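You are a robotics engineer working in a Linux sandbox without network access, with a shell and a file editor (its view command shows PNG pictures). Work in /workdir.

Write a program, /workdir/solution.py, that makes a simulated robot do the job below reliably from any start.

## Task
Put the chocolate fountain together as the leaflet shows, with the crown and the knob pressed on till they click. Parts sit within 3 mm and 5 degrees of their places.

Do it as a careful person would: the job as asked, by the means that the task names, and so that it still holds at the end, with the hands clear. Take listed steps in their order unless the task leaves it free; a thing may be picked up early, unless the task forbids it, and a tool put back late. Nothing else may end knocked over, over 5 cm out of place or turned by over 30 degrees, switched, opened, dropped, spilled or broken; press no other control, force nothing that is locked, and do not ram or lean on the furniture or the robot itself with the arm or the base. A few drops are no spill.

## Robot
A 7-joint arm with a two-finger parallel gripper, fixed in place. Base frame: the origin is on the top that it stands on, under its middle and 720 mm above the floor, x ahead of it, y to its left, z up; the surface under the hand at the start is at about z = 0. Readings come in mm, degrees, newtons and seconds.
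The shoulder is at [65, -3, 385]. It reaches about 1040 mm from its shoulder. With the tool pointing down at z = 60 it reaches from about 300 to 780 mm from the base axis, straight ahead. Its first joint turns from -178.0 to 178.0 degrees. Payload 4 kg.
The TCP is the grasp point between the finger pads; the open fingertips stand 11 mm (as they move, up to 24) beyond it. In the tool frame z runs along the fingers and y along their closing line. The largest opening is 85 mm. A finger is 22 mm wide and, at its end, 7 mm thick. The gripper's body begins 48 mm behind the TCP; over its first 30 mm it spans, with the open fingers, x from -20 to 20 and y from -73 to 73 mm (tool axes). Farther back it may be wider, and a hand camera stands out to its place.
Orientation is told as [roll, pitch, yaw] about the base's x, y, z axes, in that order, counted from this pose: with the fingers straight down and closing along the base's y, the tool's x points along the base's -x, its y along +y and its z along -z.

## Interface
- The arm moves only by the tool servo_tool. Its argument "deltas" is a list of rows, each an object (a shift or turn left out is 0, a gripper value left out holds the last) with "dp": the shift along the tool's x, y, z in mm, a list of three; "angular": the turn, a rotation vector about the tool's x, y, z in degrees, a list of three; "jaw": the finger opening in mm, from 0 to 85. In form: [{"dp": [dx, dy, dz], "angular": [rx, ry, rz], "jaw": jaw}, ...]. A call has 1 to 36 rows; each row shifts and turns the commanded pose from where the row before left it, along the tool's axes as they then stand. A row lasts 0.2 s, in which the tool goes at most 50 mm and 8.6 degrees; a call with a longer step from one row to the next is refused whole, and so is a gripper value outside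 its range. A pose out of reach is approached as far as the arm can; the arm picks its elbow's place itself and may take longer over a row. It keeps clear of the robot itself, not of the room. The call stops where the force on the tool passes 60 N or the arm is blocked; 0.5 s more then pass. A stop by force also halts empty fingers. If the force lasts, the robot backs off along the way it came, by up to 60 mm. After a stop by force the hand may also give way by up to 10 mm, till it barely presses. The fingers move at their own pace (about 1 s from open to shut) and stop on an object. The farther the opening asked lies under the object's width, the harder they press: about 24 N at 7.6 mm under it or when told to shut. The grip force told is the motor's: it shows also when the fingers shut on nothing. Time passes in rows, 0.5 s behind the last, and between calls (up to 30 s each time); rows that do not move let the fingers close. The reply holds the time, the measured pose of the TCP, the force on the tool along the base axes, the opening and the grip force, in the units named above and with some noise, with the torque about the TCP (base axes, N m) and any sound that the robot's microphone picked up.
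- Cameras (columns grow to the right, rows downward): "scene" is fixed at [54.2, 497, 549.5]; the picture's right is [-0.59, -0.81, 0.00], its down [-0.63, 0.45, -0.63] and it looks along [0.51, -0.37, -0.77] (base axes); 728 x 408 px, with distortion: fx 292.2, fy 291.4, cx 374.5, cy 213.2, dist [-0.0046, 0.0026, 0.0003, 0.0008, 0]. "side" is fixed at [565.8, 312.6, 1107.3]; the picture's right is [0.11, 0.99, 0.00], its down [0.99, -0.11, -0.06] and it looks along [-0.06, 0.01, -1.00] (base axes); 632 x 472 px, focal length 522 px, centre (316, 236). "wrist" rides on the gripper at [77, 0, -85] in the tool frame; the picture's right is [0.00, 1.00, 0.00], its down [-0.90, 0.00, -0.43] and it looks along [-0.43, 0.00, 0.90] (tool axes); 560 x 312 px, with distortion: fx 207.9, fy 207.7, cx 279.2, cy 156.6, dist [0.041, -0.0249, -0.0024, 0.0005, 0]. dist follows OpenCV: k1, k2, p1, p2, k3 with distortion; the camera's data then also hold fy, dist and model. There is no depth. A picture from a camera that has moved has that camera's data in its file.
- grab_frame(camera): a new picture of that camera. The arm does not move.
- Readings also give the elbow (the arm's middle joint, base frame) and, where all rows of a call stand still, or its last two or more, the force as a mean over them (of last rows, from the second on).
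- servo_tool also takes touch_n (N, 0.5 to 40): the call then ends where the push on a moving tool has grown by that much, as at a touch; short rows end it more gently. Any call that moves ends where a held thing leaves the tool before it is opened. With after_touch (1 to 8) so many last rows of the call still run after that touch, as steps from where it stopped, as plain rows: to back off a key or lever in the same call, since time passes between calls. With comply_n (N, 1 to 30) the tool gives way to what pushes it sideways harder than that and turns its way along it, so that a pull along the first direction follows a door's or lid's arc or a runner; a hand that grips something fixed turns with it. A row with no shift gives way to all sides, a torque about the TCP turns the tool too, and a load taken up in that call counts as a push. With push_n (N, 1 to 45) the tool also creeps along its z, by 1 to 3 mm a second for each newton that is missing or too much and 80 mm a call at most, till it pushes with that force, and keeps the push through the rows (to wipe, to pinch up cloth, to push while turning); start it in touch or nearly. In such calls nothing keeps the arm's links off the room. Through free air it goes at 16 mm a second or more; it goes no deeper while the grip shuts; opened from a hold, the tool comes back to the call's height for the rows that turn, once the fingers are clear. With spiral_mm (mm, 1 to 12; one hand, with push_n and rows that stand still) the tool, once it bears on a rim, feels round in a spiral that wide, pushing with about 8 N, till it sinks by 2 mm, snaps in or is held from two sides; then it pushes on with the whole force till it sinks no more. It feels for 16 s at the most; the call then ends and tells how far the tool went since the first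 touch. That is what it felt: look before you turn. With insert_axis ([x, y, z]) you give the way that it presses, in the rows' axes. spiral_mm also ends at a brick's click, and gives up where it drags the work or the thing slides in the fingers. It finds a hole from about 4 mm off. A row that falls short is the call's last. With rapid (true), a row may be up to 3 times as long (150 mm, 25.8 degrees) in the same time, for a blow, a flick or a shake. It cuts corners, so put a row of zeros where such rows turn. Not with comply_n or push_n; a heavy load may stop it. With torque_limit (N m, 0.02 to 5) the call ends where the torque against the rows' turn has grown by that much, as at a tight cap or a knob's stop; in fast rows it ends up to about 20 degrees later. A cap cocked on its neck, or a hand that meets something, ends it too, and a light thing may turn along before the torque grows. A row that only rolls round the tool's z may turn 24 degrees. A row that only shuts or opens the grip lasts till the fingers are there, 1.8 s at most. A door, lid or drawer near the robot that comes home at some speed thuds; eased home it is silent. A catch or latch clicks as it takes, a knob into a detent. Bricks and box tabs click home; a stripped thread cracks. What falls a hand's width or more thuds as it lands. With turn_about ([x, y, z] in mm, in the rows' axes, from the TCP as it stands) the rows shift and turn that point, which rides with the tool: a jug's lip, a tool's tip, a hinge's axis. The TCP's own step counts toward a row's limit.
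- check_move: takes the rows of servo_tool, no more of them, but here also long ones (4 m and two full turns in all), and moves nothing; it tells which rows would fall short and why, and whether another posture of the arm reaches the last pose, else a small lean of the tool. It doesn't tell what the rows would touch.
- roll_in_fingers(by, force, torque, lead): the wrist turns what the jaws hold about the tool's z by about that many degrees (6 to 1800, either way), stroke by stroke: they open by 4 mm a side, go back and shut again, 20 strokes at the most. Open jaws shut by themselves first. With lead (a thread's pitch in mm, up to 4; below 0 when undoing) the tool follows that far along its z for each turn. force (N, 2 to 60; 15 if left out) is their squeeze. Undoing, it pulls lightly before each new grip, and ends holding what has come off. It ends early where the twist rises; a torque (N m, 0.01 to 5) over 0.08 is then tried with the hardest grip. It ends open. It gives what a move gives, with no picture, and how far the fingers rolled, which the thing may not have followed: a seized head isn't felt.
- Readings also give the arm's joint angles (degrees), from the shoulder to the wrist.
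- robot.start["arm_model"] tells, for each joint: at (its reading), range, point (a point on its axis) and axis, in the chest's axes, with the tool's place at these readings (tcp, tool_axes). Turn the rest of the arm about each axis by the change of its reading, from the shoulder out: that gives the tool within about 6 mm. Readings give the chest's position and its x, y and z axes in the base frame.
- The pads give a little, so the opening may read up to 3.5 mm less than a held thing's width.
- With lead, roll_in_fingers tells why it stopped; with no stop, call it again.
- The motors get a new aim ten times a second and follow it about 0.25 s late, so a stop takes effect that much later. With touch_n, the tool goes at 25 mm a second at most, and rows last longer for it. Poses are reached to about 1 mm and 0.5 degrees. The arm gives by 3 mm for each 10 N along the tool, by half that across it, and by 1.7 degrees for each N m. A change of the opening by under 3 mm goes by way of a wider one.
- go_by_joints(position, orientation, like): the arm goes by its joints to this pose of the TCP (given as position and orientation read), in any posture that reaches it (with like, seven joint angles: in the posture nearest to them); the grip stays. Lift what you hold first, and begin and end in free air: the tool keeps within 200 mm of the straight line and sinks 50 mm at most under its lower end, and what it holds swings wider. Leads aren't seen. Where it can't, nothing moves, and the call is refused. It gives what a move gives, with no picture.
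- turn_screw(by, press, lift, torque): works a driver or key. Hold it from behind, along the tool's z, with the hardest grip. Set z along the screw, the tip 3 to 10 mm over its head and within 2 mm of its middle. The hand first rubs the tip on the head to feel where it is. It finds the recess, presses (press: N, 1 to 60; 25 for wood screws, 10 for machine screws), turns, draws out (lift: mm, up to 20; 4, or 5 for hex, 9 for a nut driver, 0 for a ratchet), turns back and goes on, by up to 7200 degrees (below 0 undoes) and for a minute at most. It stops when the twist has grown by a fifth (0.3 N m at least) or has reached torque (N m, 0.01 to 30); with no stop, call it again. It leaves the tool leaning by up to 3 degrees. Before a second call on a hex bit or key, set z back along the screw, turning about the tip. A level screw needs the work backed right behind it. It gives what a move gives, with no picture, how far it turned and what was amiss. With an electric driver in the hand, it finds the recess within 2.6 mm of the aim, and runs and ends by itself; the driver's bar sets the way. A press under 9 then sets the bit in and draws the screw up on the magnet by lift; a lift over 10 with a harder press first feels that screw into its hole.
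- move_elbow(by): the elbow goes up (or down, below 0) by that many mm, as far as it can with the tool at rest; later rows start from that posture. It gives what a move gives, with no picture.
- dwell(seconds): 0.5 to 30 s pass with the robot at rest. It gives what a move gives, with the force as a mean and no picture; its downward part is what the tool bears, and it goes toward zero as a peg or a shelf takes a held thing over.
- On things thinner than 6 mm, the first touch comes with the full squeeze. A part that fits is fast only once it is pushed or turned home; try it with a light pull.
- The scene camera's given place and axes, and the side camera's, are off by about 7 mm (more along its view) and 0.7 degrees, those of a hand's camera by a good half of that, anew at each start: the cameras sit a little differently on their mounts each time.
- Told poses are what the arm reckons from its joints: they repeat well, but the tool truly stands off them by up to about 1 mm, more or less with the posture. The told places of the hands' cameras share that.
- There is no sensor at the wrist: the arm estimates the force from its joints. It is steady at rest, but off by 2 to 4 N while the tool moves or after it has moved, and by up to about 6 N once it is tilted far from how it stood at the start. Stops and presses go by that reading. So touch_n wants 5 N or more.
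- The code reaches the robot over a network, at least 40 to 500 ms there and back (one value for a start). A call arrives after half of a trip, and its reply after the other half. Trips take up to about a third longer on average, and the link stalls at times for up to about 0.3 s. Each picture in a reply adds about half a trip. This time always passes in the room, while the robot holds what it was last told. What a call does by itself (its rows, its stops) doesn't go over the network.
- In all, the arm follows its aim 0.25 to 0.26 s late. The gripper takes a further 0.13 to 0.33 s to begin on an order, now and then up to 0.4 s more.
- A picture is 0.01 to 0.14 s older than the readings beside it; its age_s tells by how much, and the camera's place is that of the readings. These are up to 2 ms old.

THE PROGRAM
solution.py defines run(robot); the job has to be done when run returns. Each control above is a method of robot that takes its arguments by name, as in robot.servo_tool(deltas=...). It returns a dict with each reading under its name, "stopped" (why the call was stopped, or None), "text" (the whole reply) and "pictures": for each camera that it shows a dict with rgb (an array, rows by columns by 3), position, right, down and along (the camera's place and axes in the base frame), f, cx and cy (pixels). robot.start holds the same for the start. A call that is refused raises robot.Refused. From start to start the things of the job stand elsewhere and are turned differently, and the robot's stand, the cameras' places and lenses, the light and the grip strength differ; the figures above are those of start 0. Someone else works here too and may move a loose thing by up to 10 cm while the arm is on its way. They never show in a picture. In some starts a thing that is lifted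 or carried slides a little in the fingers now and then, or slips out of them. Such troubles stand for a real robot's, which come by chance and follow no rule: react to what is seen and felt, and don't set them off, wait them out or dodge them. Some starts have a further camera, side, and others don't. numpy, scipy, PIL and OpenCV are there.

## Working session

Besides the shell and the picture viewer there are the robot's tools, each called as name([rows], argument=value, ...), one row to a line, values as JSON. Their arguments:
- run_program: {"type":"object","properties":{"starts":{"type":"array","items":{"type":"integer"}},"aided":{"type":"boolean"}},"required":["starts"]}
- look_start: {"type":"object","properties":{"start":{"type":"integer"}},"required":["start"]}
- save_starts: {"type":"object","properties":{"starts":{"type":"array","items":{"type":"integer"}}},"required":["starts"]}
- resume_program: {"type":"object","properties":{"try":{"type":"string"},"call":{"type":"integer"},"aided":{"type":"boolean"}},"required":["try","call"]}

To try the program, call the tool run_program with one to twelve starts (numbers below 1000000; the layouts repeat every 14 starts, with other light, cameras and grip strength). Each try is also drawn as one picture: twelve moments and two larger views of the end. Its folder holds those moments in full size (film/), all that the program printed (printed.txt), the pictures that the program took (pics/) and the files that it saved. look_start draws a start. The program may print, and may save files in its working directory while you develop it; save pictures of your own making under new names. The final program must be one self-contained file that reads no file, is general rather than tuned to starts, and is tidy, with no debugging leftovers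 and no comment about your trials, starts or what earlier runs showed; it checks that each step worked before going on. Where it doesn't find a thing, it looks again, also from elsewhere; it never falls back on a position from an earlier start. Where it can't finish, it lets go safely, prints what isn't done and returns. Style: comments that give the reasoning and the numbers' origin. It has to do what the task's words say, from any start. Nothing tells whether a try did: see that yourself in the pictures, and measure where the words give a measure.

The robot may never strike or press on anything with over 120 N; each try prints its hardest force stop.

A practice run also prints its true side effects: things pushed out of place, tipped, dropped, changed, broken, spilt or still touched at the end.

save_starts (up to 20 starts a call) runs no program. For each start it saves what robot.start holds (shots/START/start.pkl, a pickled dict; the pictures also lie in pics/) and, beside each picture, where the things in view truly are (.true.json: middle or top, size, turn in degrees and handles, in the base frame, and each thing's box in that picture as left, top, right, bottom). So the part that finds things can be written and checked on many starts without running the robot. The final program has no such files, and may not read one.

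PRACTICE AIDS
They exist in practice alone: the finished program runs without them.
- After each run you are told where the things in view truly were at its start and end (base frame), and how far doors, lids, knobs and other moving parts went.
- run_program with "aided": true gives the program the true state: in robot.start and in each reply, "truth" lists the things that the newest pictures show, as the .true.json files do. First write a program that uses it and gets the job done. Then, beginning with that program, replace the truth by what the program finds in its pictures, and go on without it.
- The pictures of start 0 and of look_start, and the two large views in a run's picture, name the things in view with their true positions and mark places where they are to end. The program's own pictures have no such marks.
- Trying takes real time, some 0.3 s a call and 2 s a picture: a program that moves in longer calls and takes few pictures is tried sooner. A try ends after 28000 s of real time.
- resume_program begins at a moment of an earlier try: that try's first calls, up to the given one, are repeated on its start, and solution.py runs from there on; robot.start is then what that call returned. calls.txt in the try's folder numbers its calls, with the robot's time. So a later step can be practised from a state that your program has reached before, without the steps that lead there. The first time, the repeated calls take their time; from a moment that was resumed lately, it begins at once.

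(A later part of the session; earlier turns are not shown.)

```bash
cd /workdir && echo 62; sed -n '/PICKED auger/,/INSPECT/p' runs/018_start62/log.txt | cut -c1-200 | tail -16; echo 67;  sed -n '/PICKED auger/,/INSPECT/p' runs/018_start67/log.txt | grep -v 'fit tower' | awk '!/fit/ || !s[$3]++' | cut -c1-200 | head -24; echo 65;  sed -n '/PICKED auger/,/INSPECT/p' runs/018_start65/log.txt | grep -v 'fit tower' | awk '!/fit/ || !s[$3]++' | cut -c1-200 | head -14
```

```text
62
TAKEN auger Way(azimuth=np.float64(64.54066477438434), lean=20, hold=148, width=10, cost=30) [139.3 -0.1 73.4] tilt[-53.8 0.2]
  #137 t286 step[0.0 0.0 80.6] {'pace': 18} p[363.2 61.1 146.7] err[0.2 -0.1 -0.3] [0.0 0.0 0.0] F[-1 2 1] w9.9  
  #138 t290 step[22.7 232.7 124.3] {'pace': 18, 'jaw': None} p[386.1 293.5 270.5] err[0.2 -0.3 -0.5] [0.4 0.2 -0.2] F[-2 0 1] w9.9  [21 65 7 63 -42 115 -29]
  #139 t291 step[-0.2 0.3 26.8] {'pace': 18, 'jaw': None} p[385.9 294.2 297.7] err[-0.0 0.4 0.4] [-0.3 -0.2 -0.2] F[-1 1 2] w9.9  
  #140 t294 step[10.9 109.1 -0.4] {'pace': 18, 'jaw': None} p[395.9 403.5 297.2] err[-0.9 0.2 -0.1] [0.1 -0.2 0.0] F[1 0 -0] w9.9  [24 70 -8 44 -44 114 -50]
  #141 t294 step[0.9 -0.2 0.1] {'pace': 25, 'touch': None} p[397.9 403.0 296.8] err[1.1 -0.3 -0.5] [0.3 0.2 -0.1] F[1 -0 -1] w9.9  
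  #142 LOOK
      fit auger [142] q0.36 n95 sh0.53 [377.3 410.3 140.8] tilt[0.1 -0.2] d[-0.0 -0.2 -0.1] TRUE[378.0 410.0] z[139.0, 305.0] yaw-21.0 tilt1
      fit auger [142] q0.35 n93 sh0.53 [377.4 410.3 132.9] tilt[0.1 -0.2] d[0.0 -0.2 -1.0] TRUE[378.0 410.0] z[139.0, 305.0] yaw-21.0 tilt1
      fit auger [142] q0.39 n95 sh0.53 [378.4 409.8 138.6] tilt[-0.4 0.0] d[1.0 -0.7 -2.3] TRUE[378.0 410.0] z[139.0, 305.0] yaw-21.0 tilt1
   HELD [139.4 0.1 73.4] change [0.2 0.2 -0.0] [-0.0 0.0 0.0]
      fit basin [142] q0.00 n0 sh0.00 [376.7 410.0 59.3] tilt[0.0 0.0] d[0.0 0.0 0.0] TRUE[377.0 410.0] z[60.0, 96.0] yaw16.0 tilt0
      fit basin [142] q0.00 n0 sh0.00 [376.7 410.0 59.3] tilt[0.0 0.0] d[0.0 0.0 0.0] TRUE[377.0 410.0] z[60.0, 96.0] yaw16.0 tilt0
      fit base [142] q0.00 n0 sh0.00 [376.7 410.0 -0.7] tilt[0.0 0.0] d[0.0 0.0 0.0] yaw-14.5 TRUE[377.0 409.7] z[0.0, 85.0] yaw-14.0 tilt0
TROUBLE the fountain is not where it was
INSPECT
67
PICKED auger True [303.9 326.7 19.4] tilt[14.0 -55.6]  TRUE[328.0 226.0] z[-7.0, 40.0] yaw-255.0 tilt96
FETCH auger
  #98 t233 step[0.0 0.0 228.1] {} p[378.4 238.0 399.2] err[0.1 -0.3 -0.8] [0.2 -0.2 0.0] F[-1 -2 0] w85.1  [23 14 -18 92 4 74 -1]
  #101 t238 step[-58.2 -124.6 -141.9] {'pace': 48, 'jaw': 85} p[341.2 175.4 277.9] err[-0.6 -0.4 -0.1] [0.2 0.3 -0.2] F[-0 -0 2] w85.1  [-13 16 -31 122 -17 45 99]
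  #102 LOOK
      fit auger [102] q0.43 n88 sh1.00 [299.2 323.4 19.6] tilt[15.9 -55.0] d[-4.7 -3.3 0.3] TRUE[328.0 226.0] z[-7.0, 40.0] yaw-255.0 tilt96
  #103 t241 step[1.0 -1.4 -188.7] {'jaw': 28} p[342.9 173.7 89.6] err[0.7 -0.3 0.4] [-0.1 -0.4 -0.1] F[-1 0 2] w28.5  [-6 47 -26 131 -11 6 102]
  #104 LOOK
      fit auger [104] q0.51 n125 sh0.88 [298.1 324.3 16.0] tilt[16.5 -54.9] d[-1.1 0.9 -3.6] TRUE[328.0 226.0] z[-7.0, 40.0] yaw-255.0 tilt96
  #105 t244 step[-0.3 1.6 -40.8] {'pace': 10, 'touch': 10} p[342.5 175.5 49.1] err[-0.1 0.2 0.3] [0.0 0.4 0.0] F[-1 -0 2] w28.5  
  #106 t246 step[0.1 -0.2 -12.3] {'pace': 5, 'touch': 10} p[342.4 175.0 36.6] err[-0.2 -0.3 -0.2] [-0.0 -0.3 -0.0] F[-1 -1 3] w28.5  
  #107 LOOK
      fit auger [107] q0.55 n120 sh0.66 [298.6 323.6 13.9] tilt[16.4 -54.9] d[0.5 -0.7 -2.2] TRUE[328.0 226.0] z[-7.0, 40.0] yaw-255.0 tilt96
      fit auger [104, 107] q0.53 n241 sh0.89 [298.0 325.0 13.6] tilt[16.5 -54.9] d[-0.6 1.4 -0.3] TRUE[328.0 226.0] z[-7.0, 40.0] yaw-255.0 tilt96
  #108 grip 0 w23.7 g31.0 moved[0.2 -0.1 0.2] F[-1 -1 3]
  #109 grip 28 w28.5 g0.1 moved[0.0 0.1 -0.1] F[-1 -1 2]
  #110 t252 step[0.0 0.0 363.3] {} p[341.7 174.6 400.4] err[-0.9 -0.4 0.4] [0.0 -0.1 -0.0] F[-0 -0 0] w28.5  [-17 4 -32 108 -19 69 96]
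  #113 t262 step[-57.4 -124.5 -142.5] {'pace': 48, 'jaw': 85} p[342.6 175.7 277.3] err[-0.1 -0.4 -0.7] [0.2 -0.2 0.4] F[-1 0 1] w85.1  [-15 17 -34 121 -15 45 100]
  #114 LOOK
      fit auger [114] q0.51 n84 sh0.95 [305.8 324.0 13.5] tilt[14.1 -55.5] d[7.8 -1.0 -0.1] TRUE[331.0 226.0] z[-7.0, 40.0] yaw-258.0 tilt96
  #115 t264 step[1.7 -2.3 -190.1] {'jaw': 28} p[344.1 172.8 87.2] err[-0.2 -0.6 -0.0] [-0.3 0.1 -0.2] F[-2 1 2] w27.8  [-6 47 -26 130 -6 8 100]
  #116 LOOK
      fit auger [116] q0.52 n129 sh0.90 [307.3 323.0 14.2] tilt[13.5 -55.7] d[1.5 -0.9 0.7] TRUE[331.0 226.0] z[-7.0, 40.0] yaw-258.0 tilt96
  #117 t267 step[0.2 -0.7 -36.4] {'pace': 10, 'touch': 10} p[344.5 172.3 50.7] err[0.2 0.2 -0.1] [0.1 0.0 -0.2] F[-2 -0 3] w27.8  
65
PICKED auger True [337.4 124.7 19.8] tilt[57.2 3.0]  TRUE[420.0 129.0] z[4.0, 38.0] yaw3.0 tilt90
FETCH auger
  #107 t235 step[0.0 0.0 228.6] {} p[507.6 101.8 400.3] err[0.0 0.1 0.3] [0.1 -0.2 0.1] F[-1 0 -0] w84.7  [16 21 6 82 -2 77 10]
  #110 t240 step[-44.2 -175.0 -142.1] {'pace': 48, 'jaw': 85} p[355.7 124.7 278.2] err[0.1 -0.9 0.2] [-0.1 -0.1 0.0] F[-1 2 -0] w84.7  [25 28 11 100 -10 76 -6]
  #111 LOOK
      fit auger [111] q0.39 n34 sh0.35 [337.2 125.9 19.5] tilt[57.2 2.7] d[-0.2 1.2 -0.3] TRUE[420.0 129.0] z[4.0, 38.0] yaw3.0 tilt90
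  #112 t243 step[-0.2 2.1 -188.9] {'jaw': 36} p[355.1 126.9 88.6] err[-0.4 0.1 -0.7] [0.1 0.1 0.2] F[-0 2 0] w36.1  [23 50 8 107 -16 49 0]
  #113 LOOK
      fit auger [113] q0.40 n120 sh0.60 [336.7 125.3 20.3] tilt[57.2 2.9] d[-0.5 -0.6 0.8] TRUE[420.0 129.0] z[4.0, 38.0] yaw3.0 tilt90
  #114 t246 step[-0.1 -0.7 -36.6] {'pace': 10, 'touch': 10} p[355.5 126.4 52.2] err[0.5 0.2 0.2] [0.1 0.0 -0.3] F[-1 1 -0] w36.1  
  #115 t247 step[-0.5 -0.2 -12.2] {'pace': 5, 'touch': 10} p[355.2 126.2 40.5] err[0.2 -0.0 0.5] [0.1 0.0 0.2] F[-0 1 -0] w36.1  
  #116 LOOK
      fit auger [116] q0.33 n171 sh0.67 [339.2 125.1 21.1] tilt[57.2 2.9] d[2.5 -0.2 0.8] TRUE[420.0 129.0] z[4.0, 38.0] yaw3.0 tilt90
LOOK_FOR auger
```

```bash
cd /workdir; ls; ls src dev; wc -l src/*; cat dev/build.sh; cat dev/sub.py
```

```text
dev
pics
runs
shots
solution.py
src
start0
v
dev:
E.pkl
E2.pkl
a1.py
a2.py
a3.py
bench.py
bench_show.py
build.sh
drop.py
dv.py
fake.py
fallen.py
final.py
geo.py
held.py
lib.py
lib2.py
mont.py
p6_old.py
p7_old.py
pos.pkl
q.py
slides.py
sub.py
t1.py
t10.py
t11.py
t12.py
t13.py
t2.py
t3.py
t4.py
t5.py
t6.py
t7.py
t8.py
t9.py
tail.py
yaw.py

src:
p1_geom.py
p3_vision.py
p3z_shapes.py
p4_fit.py
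p5_arm.py
p6_scene.py
p7_job.py
   90 src/p1_geom.py
  213 src/p3_vision.py
   24 src/p3z_shapes.py
  189 src/p4_fit.py
   85 src/p5_arm.py
  226 src/p6_scene.py
  533 src/p7_job.py
 1360 total
cd /workdir; cat $(ls src/p*.py | LC_ALL=C sort) > dev/final.py; if [ "$1" = final ]; then cp dev/final.py solution.py; else cat dev/final.py dev/tail.py > solution.py; fi; python3 -m pyflakes dev/final.py 2>/dev/null; python3 -c "import ast;ast.parse(open('solution.py').read())"; wc -l dev/final.py
def sub(p, *pairs):
    s=open(p).read()
    for a,b in pairs:
        assert a in s, a
        s=s.replace(a,b)
    open(p,'w').write(s)
def between(p, a, b, new):
    s=open(p).read(); i=s.index(a); j=s.index(b,i); open(p,'w').write(s[:i]+new+s[j:])
```

```bash
cd /workdir; cat src/p1_geom.py src/p3_vision.py src/p3z_shapes.py
```

```text
from dataclasses import dataclass

import cv2
import numpy as np
from scipy.spatial.transform import Rotation

UP = np.array([0.0, 0.0, 1.0])


class Pose:
    """A place p and the axes R (as columns) of a frame."""

    def __init__(self, p, R=np.eye(3)):
        self.p, self.R = np.array(p, float), np.array(R, float)

    def __call__(self, points):
        return np.asarray(points, float) @ self.R.T + self.p

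    def __mul__(self, other):
        return Pose(self(other.p), self.R @ other.R)

    def inverse(self):
        return Pose(-self.p @ self.R, self.R.T)

    def shifted(self, by):
        return Pose(self.p + by, self.R)

    def turned(self, by, about=None):
        """Turned by a rotation vector (degrees, outer axes) about a point, or about its own place."""
        about = self.p if about is None else about
        return Pose(about + turn(by) @ (self.p - about), turn(by) @ self.R)

    @property
    def axis(self):
        return self.R[:, 2]


def turn(vector):
    return Rotation.from_rotvec(np.array(vector, float), degrees=True).as_matrix()


def turn_between(a, b):
    """The shortest turn (rotation vector, degrees) that brings the unit vector a onto b."""
    normal = np.cross(a, b)
    return normal * angle_between(a, b) / max(np.linalg.norm(normal), 1e-9)


def angle_between(a, b):
    return np.degrees(np.arctan2(np.linalg.norm(np.cross(a, b)), a @ b))


def tilt_of(pose):
    return angle_between(pose.axis, UP)


def heading(azimuth):
    return np.array([np.cos(np.radians(azimuth)), np.sin(np.radians(azimuth)), 0.0])


def azimuth_of(vector):
    return np.degrees(np.arctan2(vector[1], vector[0]))


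def wrap(angle, period=360):
    return (angle + period / 2) % period - period / 2


def flat_distance(a, b):
    return np.linalg.norm((np.asarray(a) - b)[..., :2], axis=-1)


def fingertip(width):
    """How far the fingertips stand beyond the TCP: they swing on 57 mm links, from 11 (open) to 24."""
    return 24 - 57 + np.sqrt(57 ** 2 - (width / 2 - 6) ** 2)


def finger_blocks(width):
    """Corner points (tool frame) of convex blocks that enclose the fingers and the palm."""
    y, z = width / 2, fingertip(width)
    outlines = [(11, [(y, z), (y + 7.5, z), (y + 14, z - 38), (y, z - 38)]),
                (19.5, [(y + 1, z - 42), (y + 10, z - 37), (y + 20, z - 48), (22, -80), (6, -74)]),
                (13, [(y + 2, z - 38), (y + 14, z - 38), (y + 32, z - 48), (70, -85), (20, -85)]),
                (30, [(0, -63), (30, -63), (30, -90), (0, -90)])]
    return [np.array([(a * half, side * y, z) for y, z in outline for a in (-1, 1)])
            for half, outline in outlines for side in (-1, 1)]


def turn_from(a, b):
    """The turn (rotation vector, degrees, outer axes) that brings the axes a onto b."""
    return Rotation.from_matrix(b @ a.T).as_rotvec(degrees=True)


COLOUR_GAIN = 1


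class Picture:
    """One picture of the wrist camera; `mount` is that camera's error on the hand (3 shifts, 3 turns)."""

    def __init__(self, data, tool, width, mount):
        self.tool, self.width = tool, width
        u, _, vt = np.linalg.svd(np.array([data['right'], data['down'], data['along']], float).T)
        self.told = Pose(data['position'], u @ vt)
        self.focal = np.array([data['f'], data.get('fy', data['f'])])
        self.centre = np.array([data['cx'], data['cy']])
        self.dist = np.array(data.get('dist', np.zeros(5)), float)
        rgb = cv2.GaussianBlur(data['rgb'].astype(np.float32), (0, 0), 0.6)
        self.rgb = rgb / np.median(rgb)  # so that bright and dim rooms look alike
        # Steel fades into the boards in brightness but not in colour, so colour counts more for edges.
        grey = self.rgb.mean(2, keepdims=True)
        self.tone = grey + COLOUR_GAIN * (self.rgb - grey)
        # Each pixel's edge, as a vector at twice the edge's angle (so that its sign doesn't count).
        gx, gy = (cv2.Sobel(self.tone, -1, *order) / 8 for order in ((1, 0), (0, 1)))
        power = np.sum(gx * gx + gy * gy, 2) + (0.05 * (self.rgb.mean(2) + 0.3)) ** 2
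        self.grain = np.dstack([np.sum(gx * gx - gy * gy, 2), np.sum(2 * gx * gy, 2)]) / power[..., None]
        self.grain = cv2.GaussianBlur(self.grain, (0, 0), 0.7)
        self.set_mount(mount)

    def set_mount(self, mount):
        self.camera = self.told * Pose(mount[:3], turn(mount[3:]))
        self.free = np.zeros(self.rgb.shape[:2], np.uint8)
        self.free[4:-4, 4:-4] = 1
        for block in finger_blocks(self.width):
            hull = cv2.convexHull(self.project(self.tool(block), distort=False).astype(np.int32))
            cv2.fillConvexPoly(self.free, hull, 0)
        self.free = cv2.erode(self.free, np.ones((4, 4), np.uint8))

    def project(self, points, camera=None, distort=True):
        q = (camera or self.camera).inverse()(points)
        xy = q[..., :2] / np.maximum(q[..., 2:], 1.0)
        if distort:
            k1, k2, p1, p2, k3 = self.dist
            x, y = xy[..., 0], xy[..., 1]
            r2 = np.minimum(x * x + y * y, 2.6)  # the lens model holds only out to the picture's corners
            gain = 1 + r2 * (k1 + r2 * (k2 + r2 * k3))
            near = r2 < 2.6
            xy = np.stack([x * gain + near * (2 * p1 * x * y + p2 * (r2 + 2 * x * x)),
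                           y * gain + near * (2 * p2 * x * y + p1 * (r2 + 2 * y * y))], -1)
        return np.clip(xy * self.focal + self.centre, -3000, 3000)

    def sample(self, layer, uv, mode=cv2.INTER_LINEAR):
        uv = np.asarray(uv, np.float32)
        rows = uv.reshape(len(uv), -1, 2)
        return cv2.remap(layer, rows, None, mode).reshape(uv.shape[:-1] + layer.shape[2:])

    def shows(self, uv):
        return self.sample(self.free, uv, cv2.INTER_NEAREST) > 0


class Shape:
    """A part that is round about its z axis, with the origin in the middle of its underside.

    section: (radius, height) corners of its cut, which hides what lies behind it.
    rings: (radius, height) of the circles that show as edges.
    sides: pairs of such corners; the cone between them shows as a silhouette.
    """

    def __init__(self, section, rings, sides=()):
        self.section = np.array(section, float)
        self.section[:, 1] += 1e-3 * np.arange(len(section))  # so that no face is exactly flat
        self.rings, self.sides = rings, sides
        self.radius, self.height = np.max(section, axis=0)
        self.middle = UP * self.height / 2
        corners = [np.linspace(a, b, int(np.hypot(*(b - a)) / 14) + 2) for a, b in zip(self.section, self.section[1:])]
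        self.skin = np.array([r * heading(a) + z * UP for r, z in np.concatenate(corners) for a in range(0, 360, 30)])

    def distance(self, points):
        """About how far the nearest of these points (own frame) is from the part, with its hollows filled."""
        r, z = self.section.T
        beyond = np.maximum(np.hypot(points[:, :1], points[:, 1:2]) - r, points[:, 2:] - z)
        return np.maximum(beyond, -points[:, 2:]).min()

    def hides(self, points, eye):
        """Which points (own frame) lie behind the part: each ray to the eye is cut with each cone."""
        ray = eye - points
        ray /= np.linalg.norm(ray, axis=1, keepdims=True)
        (r0, z0), (r1, z1) = self.section[:-1].T, self.section[1:].T
        slope = (r1 - r0) / (z1 - z0)
        at, grow = r0 + slope * (points[:, 2:] - z0), slope * ray[:, 2:]
        a = np.sum(ray[:, :2] ** 2, 1)[:, None] - grow ** 2
        b = np.sum(ray[:, :2] * points[:, :2], 1)[:, None] - at * grow
        c = np.sum(points[:, :2] ** 2, 1)[:, None] - at ** 2
        hidden = np.zeros(len(points), bool)
        with np.errstate(all='ignore'):
            for sign in (-1, 1):
                t = (-b + sign * np.sqrt(b * b - a * c)) / a
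                along = (points[:, 2:] + t * ray[:, 2:] - z0) / (z1 - z0)
                hidden |= np.any((t > 1.5) & (along >= 0) & (along <= 1), axis=1)
        return hidden

    def edges(self, eye):
        """Points on the edges as seen from the eye (own frame), their directions, and which edge each is on."""
        spacing = np.linalg.norm(eye - self.middle) / 70  # about 3 pixels
        points, tangents = [], []
        for r, z in self.rings:
            a = np.linspace(0, 2 * np.pi, int(np.clip(2 * np.pi * r / spacing, 16, 90)), endpoint=False)
            points.append(np.c_[r * np.cos(a), r * np.sin(a), z + 0 * a])
            tangents.append(np.c_[-np.sin(a), np.cos(a), 0 * a])
        for (r0, z0), (r1, z1) in self.sides:
            # The rays graze the cone where its radius, continued to the eye's height, is the eye's foot.
            graze = (r0 + (r1 - r0) * (eye[2] - z0) / (z1 - z0)) / max(np.hypot(eye[0], eye[1]), 1e-6)
            line = np.zeros((0, 6))
            for sign in (-1, 1) if abs(graze) < 0.95 else ():
                out = heading(azimuth_of(eye) + sign * np.degrees(np.arccos(graze)))
                a, b = r0 * out + z0 * UP, r1 * out + z1 * UP
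                seen = np.linalg.norm(np.cross(b - a, eye - a)) / np.linalg.norm(eye - a)
                s = np.linspace(0, 1, int(seen / spacing) + 3)[1:-1, None]
                line = np.r_[line, np.c_[a + s * (b - a), 0 * s + (b - a) / np.linalg.norm(b - a)]]
            points.append(line[:, :3])
            tangents.append(line[:, 3:])
        label = np.repeat(np.arange(len(points)), [len(p) for p in points])
        return np.concatenate(points), np.concatenate(tangents), label


class Base(Shape):
    """The motor housing, and the console that stands out from it along its x: a box with rounded edges."""

    FRONT, SIDE, TOP, ROUND = 137.3, 35.5, 29.7, 8.0

    def distance(self, points):
        x, y, z = points.T
        return min(super().distance(points), np.max([-x, x - self.FRONT, abs(y) - self.SIDE, z - self.TOP], 0).min())

    def edges(self, eye):
        points, tangents, label = super().edges(eye)
        x, y = self.FRONT - self.ROUND, self.SIDE - self.ROUND
        for z, up in ((self.TOP - self.ROUND, UP), (self.ROUND, -UP)):
            for a, b, out in (((78, y, z), (x, y, z), heading(90)), ((78, -y, z), (x, -y, z), heading(-90)),
                              ((x, -y, z), (x, y, z), heading(0))):
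                a, b = np.array(a), np.array(b)
                normal = np.cross(b - a, eye - a)
                normal *= np.sign(normal @ out) / np.linalg.norm(normal)
                if normal @ up > 0:  # the rays graze this edge's rounding
                    s = np.linspace(0.05, 0.95, 20)[:, None]
                    points = np.r_[points, a + s * (b - a) + self.ROUND * normal]
                    tangents = np.r_[tangents, 0 * s + (b - a) / np.linalg.norm(b - a)]
                    label = np.r_[label, np.full(len(s), -1)]
        return points, tangents, label


class Auger(Shape):
    """Seen from an end, its thin flights merge into a cylinder; from the side, the core shows between them."""

    CORE = Shape([(0, 0), (9, 0), (9, 17), (5, 17), (5, 165.5), (0, 165.5)], [(4.3, 165.6), (8.8, 0), (8.8, 17)],
                 [((5.1, 22), (5.1, 165)), ((9.1, 0), (9.1, 17))])

    def as_seen_from(self, eye):
        return self.CORE if 50 < angle_between(eye - self.middle, UP) < 130 else super()

    def hides(self, points, eye):
        return self.as_seen_from(eye).hides(points, eye)

    def edges(self, eye):
        return self.as_seen_from(eye).edges(eye)


class Trace:
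    """A part's visible edge points in one picture, and the picture's edges along the normal of each."""

    STEP = 0.5  # pixels

    def __init__(self, shape, pose, picture, reach, others=()):
        self.picture = picture
        points, tangents, label = shape.edges(pose.inverse()(picture.camera.p))
        uv = picture.project(pose(points))
        along = picture.project(pose(points + 0.1 * tangents)) - uv
        seen = ~shape.hides(points, pose.inverse()(picture.camera.p))
        whole = max(seen.sum(), 1)
        seen &= picture.shows(uv)
        for body, at in others:
            seen &= ~body.hides(at.inverse()(pose(points)), at.inverse()(picture.camera.p))
        self.share = seen.sum() / whole
        along = along[seen] / np.maximum(np.linalg.norm(along[seen], axis=1, keepdims=True), 1e-9)
        self.points, self.label, self.uv = points[seen], label[seen], uv[seen]
        self.normal = along[:, ::-1] * [1, -1]
        self.offsets = np.arange(-np.ceil(reach) - 2, np.ceil(reach) + 2.1, self.STEP)
        self.strength = np.zeros((len(self.uv), len(self.offsets)))
        if len(self.uv):
            grid = (self.uv[:, None, None] + self.offsets[:, None, None] * self.normal[:, None, None]
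                    + np.array([-1.5, 0, 1.5])[:, None] * along[:, None, None])
            tone = picture.sample(picture.tone, grid, cv2.INTER_CUBIC)
            across = np.linalg.norm(np.gradient(tone.mean(2), self.STEP, axis=1), axis=2)
            lengthwise = np.linalg.norm(tone[:, :, 2] - tone[:, :, 0], axis=2) / 3
            self.strength = across * picture.shows(grid[:, :, 1])
            grain = 0.035 * (tone.mean((2, 3)) + 0.3)
            # An edge counts as far as it stands out from the grain and runs the right way.
            self.merit = self.strength ** 2 / (self.strength ** 2 + (3 * lengthwise) ** 2 + grain ** 2)
            self.peak = np.zeros_like(self.strength, bool)
            s = self.strength
            self.peak[:, 1:-1] = (s[:, 1:-1] > s[:, :-2]) & (s[:, 1:-1] >= s[:, 2:]) & (s[:, :-2] * s[:, 2:] > 0)
        else:
            self.merit, self.peak = self.strength, self.strength > 0

    def shift(self, pose, camera=None):
        """How far (pixels) each point lies along its normal when the part has this pose."""
        return np.sum((self.picture.project(pose(self.points), camera) - self.uv) * self.normal, 1)

    def match(self, shift, spread):
        """For each point the best edge near its shifted place: the edge's offset and its merit."""
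        score = self.peak * self.merit * np.exp(-0.5 * ((self.offsets - shift[:, None]) / spread) ** 2)
        rows, k = np.arange(len(score)), np.clip(score.argmax(1), 1, len(self.offsets) - 2)
        a, b, c = (self.strength[rows, k + d] for d in (-1, 0, 1))
        fine = np.clip(0.5 * (c - a) / np.maximum(2 * b - a - c, 1e-9), -0.5, 0.5)
        return self.offsets[k] + fine * self.STEP, self.merit[rows, k] * (score[rows, k] > 0.003)


def tier(rim, collar):
    bore = collar - 3.45
    return Shape([(bore, 0), (rim, 0), (rim - 1.5, 3), (0.4 * collar + 0.6 * rim, 11), (collar, 16), (collar, 25), (bore, 25), (bore, 16)],
                 [(rim, -0.3), (rim - 0.9, 3.4), (collar, 25), (bore, 25)])


SHAPES = {
    'base': Base([(74, 0), (74, 6), (71, 8), (67, 53), (66, 59), (7.7, 59), (7.7, 70), (4, 71), (4, 85), (0, 85)],
                  [(66.05, 59), (67.1, 53.6)]),
    'basin': Shape([(8, 0), (62, 0), (76, 12), (86.5, 35.8), (83.2, 35.8), (74, 14), (60, 4), (13, 4), (13, 11), (8, 11), (8, 0)],
                   [(86.5, 35.8), (83.1, 35.9), (7.8, 11.4)]),
    'auger': Auger([(0, 0), (8.5, 0), (8.5, 16), (11, 18), (11, 128), (5, 130), (5, 165.5), (0, 165.5)],
                   [(4.3, 165.6), (8.8, 0)], [((5.1, 136), (5.1, 165)), ((12, 20), (12, 126)), ((9, 0), (9, 14))]),
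    'tower': Shape([(13.5, 0), (27, 0), (27, 49), (24.5, 51), (24.5, 77), (22, 79), (22, 105), (19.5, 107), (19.5, 133), (17, 135), (16.55, 164.8), (13.45, 164.8), (13.5, 0)],
                   [(16.55, 164.8), (13.45, 164.8), (19.3, 133.5), (21.85, 105.5), (24.4, 77.5), (27.1, 48.8), (27, -0.3)],
                   [((16.9, 135), (16.9, 165)), ((19.4, 107), (19.4, 133)), ((21.9, 79), (21.9, 105)), ((24.4, 51), (24.4, 77)), ((26.9, 0), (26.9, 49))]),
    'largest tier': tier(62, 27.9), 'large tier': tier(53, 25.4), 'small tier': tier(44, 22.9), 'smallest tier': tier(35, 20.4),
    'crown': Shape([(17.5, 0), (20, 0), (20, 12), (26.8, 23.8), (24.3, 24), (15.8, 13), (13.5, 13), (13.5, 8), (17.5, 8), (17.5, 0)],
                   [(26.8, 23.7), (24.25, 24.1), (15.8, 13.1), (13.45, 13), (20.25, 0)], [((20.1, 0), (20.1, 12))]),
    'knob': Shape([(0, 0), (12.8, 0), (12.8, 12), (11.3, 19.3), (0, 19.3)], [(11.3, 19.3), (12.7, 0)], [((12.8, 0), (12.8, 12))]),
}
BOARD = 8.0
```

```bash
cd /workdir; cat src/p4_fit.py src/p5_arm.py
```

```text
def freedom(shift, tilt=(0, 0, 0), axes=np.eye(3)):
    """The ways a pose may be off, as rows of shift (mm) and turn (degrees), each one standard deviation."""
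    rows = np.diag([*shift, *tilt]).astype(float) @ np.kron(np.eye(2), axes.T)
    return rows[np.any(rows != 0, axis=1)]


class Fit:
    """The pose near a guess at which a shape's edges lie on the edges of the pictures.

    quality is the share of the visible outline that lies on an edge, count the number of its points,
    share how much of the outline the best picture shows.
    """

    def __init__(self, shape, guess, pictures, ways, others=(), pivot=None):
        pivot = guess.p if pivot is None else pivot

        def place(q):
            return guess.turned(q @ ways[:, 3:], pivot).shifted(q @ ways[:, :3])

        def trace(q, reach):
            traces = [Trace(shape, place(q), picture, reach, others) for picture in pictures]
            traces = [t for t in traces if len(t.uv) >= 5]
            return traces, [np.stack([t.shift(place(q + d)) for d in np.eye(len(q)) * 0.02], 1) / 0.02 for t in traces]

        q = np.zeros(len(ways))
        self.pose, self.quality, self.count, self.share, self.traces = guess, 0.0, 0, 0.0, []
        traces, slopes = trace(q, 0)
        if not traces:
            return
        # Reflections make false edges, so the pose is first sought among random tries, in narrowing rounds.
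        spread = max(np.percentile(np.linalg.norm(s, axis=1), 80) for s in slopes)
        tries = np.random.default_rng(0).normal(size=(min(60 * 3 ** (len(q) - 1), 2000), len(q)))
        tries[0], scale = 0, 1.0
        while scale * spread > 0.6:
            traces, slopes = trace(q, min(2.5 * scale * spread + 1, 30))
            score = -1.0 * np.sum((q + scale * tries) ** 2, 1)
            for t, slope in zip(traces, slopes):
                width = max(0.2 * scale * spread, 0.7)
                blur = np.exp(-0.5 * ((t.offsets - t.offsets[:, None]) / width) ** 2)
                merit = np.max((t.merit * t.peak)[:, :, None] * blur, axis=1)
                k = np.rint((scale * tries @ slope.T - t.offsets[0]) / t.STEP).astype(int)
                score += merit[np.arange(len(merit)), np.clip(k, 0, len(t.offsets) - 1)].sum(1)
            q, scale = q + scale * tries[score.argmax()], scale * 0.45
        # Then by least squares on the nearest edges, with less and less weight for those that stay off.
        for tolerance in (1.2, 0.8, 0.6, 0.5):
            traces, slopes = trace(q, 2)
            normal, pull = np.eye(len(q)), -q
            for t, slope in zip(traces, slopes):
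                offset, merit = t.match(np.zeros(len(slope)), 1.5 * tolerance)
                weight = merit / (1 + (offset / tolerance) ** 2) ** 2 / EDGE_NOISE ** 2
                normal, pull = normal + slope.T * weight @ slope, pull + slope.T @ (weight * offset)
            q = q + np.linalg.solve(normal, pull)
        self.pose = place(q)
        self.traces, _ = trace(q, 2)
        if self.traces:
            offset, merit = np.concatenate([t.match(np.zeros(len(t.uv)), 0.8) for t in self.traces], 1)
            self.quality, self.count = np.mean(merit * np.exp(-0.5 * (offset / 0.7) ** 2)), len(merit)
            self.share = max(t.share for t in self.traces)

    def weakest(self):
        """The quality among the edges that run one way, for the worst way. A table's edge fits one way only."""
        ways = np.array([heading(a)[:2] for a in range(0, 180, 30)]).T
        hits, weights = 0, 1
        for t in self.traces:
            offset, merit = t.match(np.zeros(len(t.uv)), 0.8)
            weight = (t.normal @ ways) ** 8
            hits, weights = hits + (merit * np.exp(-0.5 * (offset / 0.7) ** 2)) @ weight, weights + weight.sum(0)
        return np.min(hits / weights)


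EDGE_NOISE = 0.8  # pixels; more than a single edge scatters, because neighbouring points err alike


def scan(shape, rest, pictures, low, high, slack=0):
    """Likely poses, best first, of a shape that lies like `rest` anywhere in the rectangle from low to high.

    Every 2 mm the outline is laid over each picture's edges. It is worked out afresh only for each 40 mm tile.
    """
    tiles = np.ceil((np.array(high) - low) / 40).astype(int)
    within = np.stack(np.meshgrid(*[np.arange(-19, 20, 2)] * 2, indexing='ij'), -1)
    total, weight = np.zeros(tiles * 20), np.zeros(tiles * 20)
    for picture in pictures:
        score, share = np.zeros(total.shape, np.float32), np.zeros(total.shape, np.float32)
        for i, j in np.ndindex(*tiles):
            pose = rest.shifted([low[0] + 40 * i + 20, low[1] + 40 * j + 20, 0])
            middle = pose(shape.middle)
            if np.linalg.norm(middle - picture.camera.p) > 520 or angle_between(middle - picture.camera.p, picture.camera.axis) > 55:
                continue
            eye = pose.inverse()(picture.camera.p)
            points, tangents, label = shape.edges(eye)
            keep = np.flatnonzero((label >= 0) & ~shape.hides(points, eye))
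            keep = keep[::len(keep) // 70 + 1]
            points = pose(points[keep])
            uv = picture.project(points)
            du, dv = (picture.project(points + 0.1 * tangents[keep] @ pose.R.T) - uv).T
            wanted = np.c_[dv * dv - du * du, -2 * du * dv] / np.maximum(du * du + dv * dv, 1e-12)[:, None]
            slope = np.stack([picture.project(points + d) - picture.project(points - d) for d in np.eye(3)[:2]]) / 2
            uv = uv + np.tensordot(within, slope, 1)
            seen = picture.shows(uv)
            tile = np.s_[20 * i:20 * i + 20, 20 * j:20 * j + 20]
            score[tile] = np.mean(np.sum(picture.sample(picture.grain, uv) * wanted, -1) * seen, -1)
            share[tile] = seen.mean(-1)
        total += cv2.dilate(score, np.ones((slack + 1, slack + 1), np.uint8))
        weight += share
    score = cv2.GaussianBlur(total / (weight + 0.4), (0, 0), 0.3 * slack + 0.3)
    peaks = np.argwhere((score == cv2.dilate(score, np.ones((9, 9), np.uint8))) & (score > 0.05))
    peaks = peaks[np.argsort(-score[tuple(peaks.T)])]
    return [(score[i, j], rest.shifted([low[0] + 2 * i + 1, low[1] + 2 * j + 1, 0])) for i, j in peaks]


def calibrate(sightings, pictures, mount):
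    """The camera's error on the hand, such that each part stands at one place in all pictures of it.

    sightings: for each part its shape and its pose; they are given back with the poses corrected.
    """
    traces = []
    for k, (shape, pose) in enumerate(sightings):
        for picture in pictures:
            fit = Fit(shape, pose, [picture], freedom((4, 4, 3)))
            if fit.quality > 0.42 and fit.share > 0.6:
                traces.append((k, fit.traces[0]))
    poses = [pose for _, pose in sightings]
    matches = [t.match(np.zeros(len(t.uv)), 0.8) for _, t in traces]
    size = 6 + 2 * len(poses)
    prior = np.r_[1 / np.array([4, 4, 5, 0.4, 0.4, 0.4]) ** 2, np.full(size - 6, 1e-3)]  # as the task states it
    for tolerance in (8, 4, 2, 1, 0.7, 0.7):
        normal, pull = np.diag(prior), -prior * np.r_[mount, np.zeros(size - 6)]
        for (k, t), (offset, merit) in zip(traces, matches):
            camera = t.picture.told * Pose(mount[:3], turn(mount[3:]))
            shift = t.shift(poses[k], camera)
            slope = np.zeros((len(shift), size))
            for i, d in enumerate(np.eye(6) * 0.01):
                slope[:, i] = (t.shift(poses[k], camera * Pose(d[:3], turn(d[3:]))) - shift) / 0.01
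            for i, d in enumerate(np.eye(3)[:2] * 0.01):
                slope[:, 6 + 2 * k + i] = (t.shift(poses[k].shifted(d), camera) - shift) / 0.01
            weight = merit / (1 + ((offset - shift) / tolerance) ** 2) ** 2 / EDGE_NOISE ** 2
            normal, pull = normal + slope.T * weight @ slope, pull + slope.T @ (weight * (offset - shift))
        step = np.linalg.solve(normal, pull)
        mount = mount + step[:6]
        poses = [pose.shifted([*d, 0]) for pose, d in zip(poses, step[6:].reshape(-1, 2))]
    return mount, [(shape, pose) for (shape, _), pose in zip(sightings, poses)]


def brightness(shape, pose, picture):
    """How much whiter a part is than what lies round it: the ratio in their darkest colour."""
    eye = pose.inverse()(picture.camera.p)
    across = np.cross(UP, eye) / max(np.hypot(eye[0], eye[1]), 1e-6)
    middle = np.linspace(0.3, 1, 12)[:, None] * shape.height * UP
    levels = []
    for offsets in (np.array([-2, 0, 2]), np.array([-1, 1]) * (shape.radius + 6)):
        uv = picture.project(pose(middle[:, None] + offsets[:, None] * across)).reshape(-1, 2)
        levels.append(picture.sample(picture.rgb, uv)[picture.shows(uv)].min(1))
    return np.percentile(levels[0], 25) / np.median(levels[1]) if min(map(len, levels)) > 3 else 0.0


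def darkness(shape, pose, picture):
    """How light a part is in its brightest colour, as a share of the picture's usual level."""
    uv = picture.project(pose(shape.skin[~shape.hides(shape.skin, pose.inverse()(picture.camera.p))]))
    levels = picture.sample(picture.rgb, uv)[picture.shows(uv)].max(1)
    return np.median(levels) if len(levels) > 3 else 1.0


def board_turn(pictures, near):
    """The direction of the blue board's sides (degrees, -45 to 45), from its outline seen from above."""
    grid = near + np.stack([*np.meshgrid(*[np.arange(-300, 300, 2.0)] * 2, indexing='ij'), np.zeros((300, 300))], -1)
    votes = np.zeros(grid.shape[:2])
    for picture in pictures:
        uv = picture.project(grid)
        red, green, blue = picture.sample(picture.rgb, uv).transpose(2, 0, 1)
        votes += picture.shows(uv) * np.where((blue > 1.4 * red) & (blue > 1.15 * green), 1, -1)
    mask = cv2.morphologyEx((votes > 0).astype(np.uint8), cv2.MORPH_OPEN, np.ones((5, 5), np.uint8))
    outlines, _ = cv2.findContours(mask, cv2.RETR_EXTERNAL, cv2.CHAIN_APPROX_NONE)
    if not outlines:
        return 0.0
    return wrap(-cv2.minAreaRect(max(outlines, key=cv2.contourArea))[2], 90)


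def best_views(shape, pose, pictures):
    """The one or two pictures that show a part at that pose largest and most completely."""
    worth = [Trace(shape, pose, p, 0).share ** 2 / np.linalg.norm(pose.p - p.camera.p) for p in pictures]
    return [pictures[k] for k in np.argsort(worth)[::-1][:2] if worth[k] > 0.6 * max(worth) > 0]


def console_edges(base, pictures):
    """How much edge the pictures show along the outline of the console, for this pose of the base."""
    traces = [Trace(SHAPES['base'], base, picture, 4) for picture in pictures]
    return sum(np.sum((t.merit * t.peak)[t.label < 0].max(1, initial=0)) for t in traces)


class Trouble(Exception):
    """A step did not work out; the message says how."""


def hand(azimuth, lean=0):
    """Tool axes with the camera's side toward the azimuth; a lean swings the fingers out under the camera."""
    return turn(UP * azimuth) @ turn([0, -lean, 0]) @ np.diag([1.0, -1.0, -1.0])


class Arm:
    """Moves, grip and pictures. Each move is reckoned from the measured pose, so errors don't add up."""

    def __init__(self, robot):
        self.robot, self.mount, self.heard = robot, np.zeros(6), ''
        self.read(robot.start)
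        self.axes = self.tool.R  # the commanded axes, in which the rows are given

    def read(self, reply):
        self.tool = Pose(reply['position'], Rotation.from_euler('xyz', reply['orientation'], True).as_matrix() @ hand(180))
        self.width, self.stopped = reply['width'], reply.get('stopped')
        self.heard += str(reply.get('heard') or '')

    def rows(self, shift, spin, pace):
        """Rows for a straight move, eased in and out, and the commanded axes after them."""
        full = max(np.linalg.norm(shift) / pace, np.linalg.norm(spin) / 8.0, 0.01)  # a row turns 8.6 degrees at most
        shares = np.r_[0.4, np.ones(int(np.ceil(full - 0.8))), 0.4] if full > 1 else np.ones(1)
        rows, axes = [], self.axes
        for share in shares / shares.sum():
            rows.append({'dp': (share * shift @ axes).tolist(), 'angular': (share * spin @ axes).tolist()})
            axes = turn(share * spin) @ axes
        return rows, axes

    def step(self, shift, spin=np.zeros(3), pace=40, jaw=None, touch=None):
        """Move by a shift and a turn (base axes), at `pace` mm a row. Tells whether it got to the end."""
        rows, axes = self.rows(np.array(shift, float), spin, pace)
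        if jaw is not None:
            rows[0]['jaw'] = jaw
        for first in range(0, len(rows), 36):
            self.read(self.robot.servo_tool(deltas=rows[first:first + 36], **({'touch_n': touch} if touch else {})))
            if self.stopped:
                break
        self.axes = axes
        if np.linalg.norm(turn_from(axes, self.tool.R)) > 2.5:
            self.axes = self.tool.R
        return not self.stopped

    def go(self, goal, **options):
        return self.step(goal.p - self.tool.p, turn_from(self.tool.R, goal.R), **options)

    def reaches(self, poses):
        """Whether the arm can go through these poses in straight lines."""
        rows, last = [], self.tool
        for pose in poses:
            rows.append({'dp': last.inverse()(pose.p).tolist(), 'angular': (turn_from(last.R, pose.R) @ last.R).tolist()})
            last = pose
        return 'would fall short' not in self.robot.check_move(deltas=rows)

    def swing_to(self, goal):
        """Go there by the joints, into the posture with the elbow up and the wrist untwisted."""
        angles = Rotation.from_matrix(goal.R @ hand(180).T).as_euler('xyz', True)
        bearing = azimuth_of(goal.p - SHOULDER)
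        like = [bearing, 25, 0, 100, 0, 45, 0]
        self.read(self.robot.go_by_joints(position=goal.p.tolist(), orientation=angles.tolist(), like=like))
        self.axes = self.tool.R if self.stopped else goal.R

    def grip(self, opening):
        self.read(self.robot.servo_tool(deltas=[{'jaw': opening}]))

    def look(self):
        return Picture(self.robot.grab_frame(camera='wrist')['pictures']['wrist'], self.tool, self.width, self.mount)


def box_points(x, y, z):
    return np.stack(np.meshgrid(*[np.linspace(a, b, int((b - a) / 14) + 2) for a, b in (x, y, z)]), -1).reshape(-1, 3)


SHOULDER = np.array([62.0, 0.0, 385.0])
WRIST = 310.0  # from the TCP back to the wrist joint
CAMERA = Pose([77, 0, -85], np.array([[0, 1, 0], [-0.903, 0, -0.43], [-0.43, 0, 0.903]]).T)
# The hand behind the fingers (tool frame): knuckles, body and wrist, camera, and the boxes on the flange.
HAND_BODY = np.concatenate([box_points((-20, 20), (-73, 73), (-95, -35)), box_points((-45, 45), (-45, 45), (-330, -78)),
                            box_points((38, 98), (-30, 30), (-125, -84)), box_points((38, 85), (-50, 50), (-180, -125)),
                            box_points((-62, -38), (-30, 30), (-135, -85))])
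```

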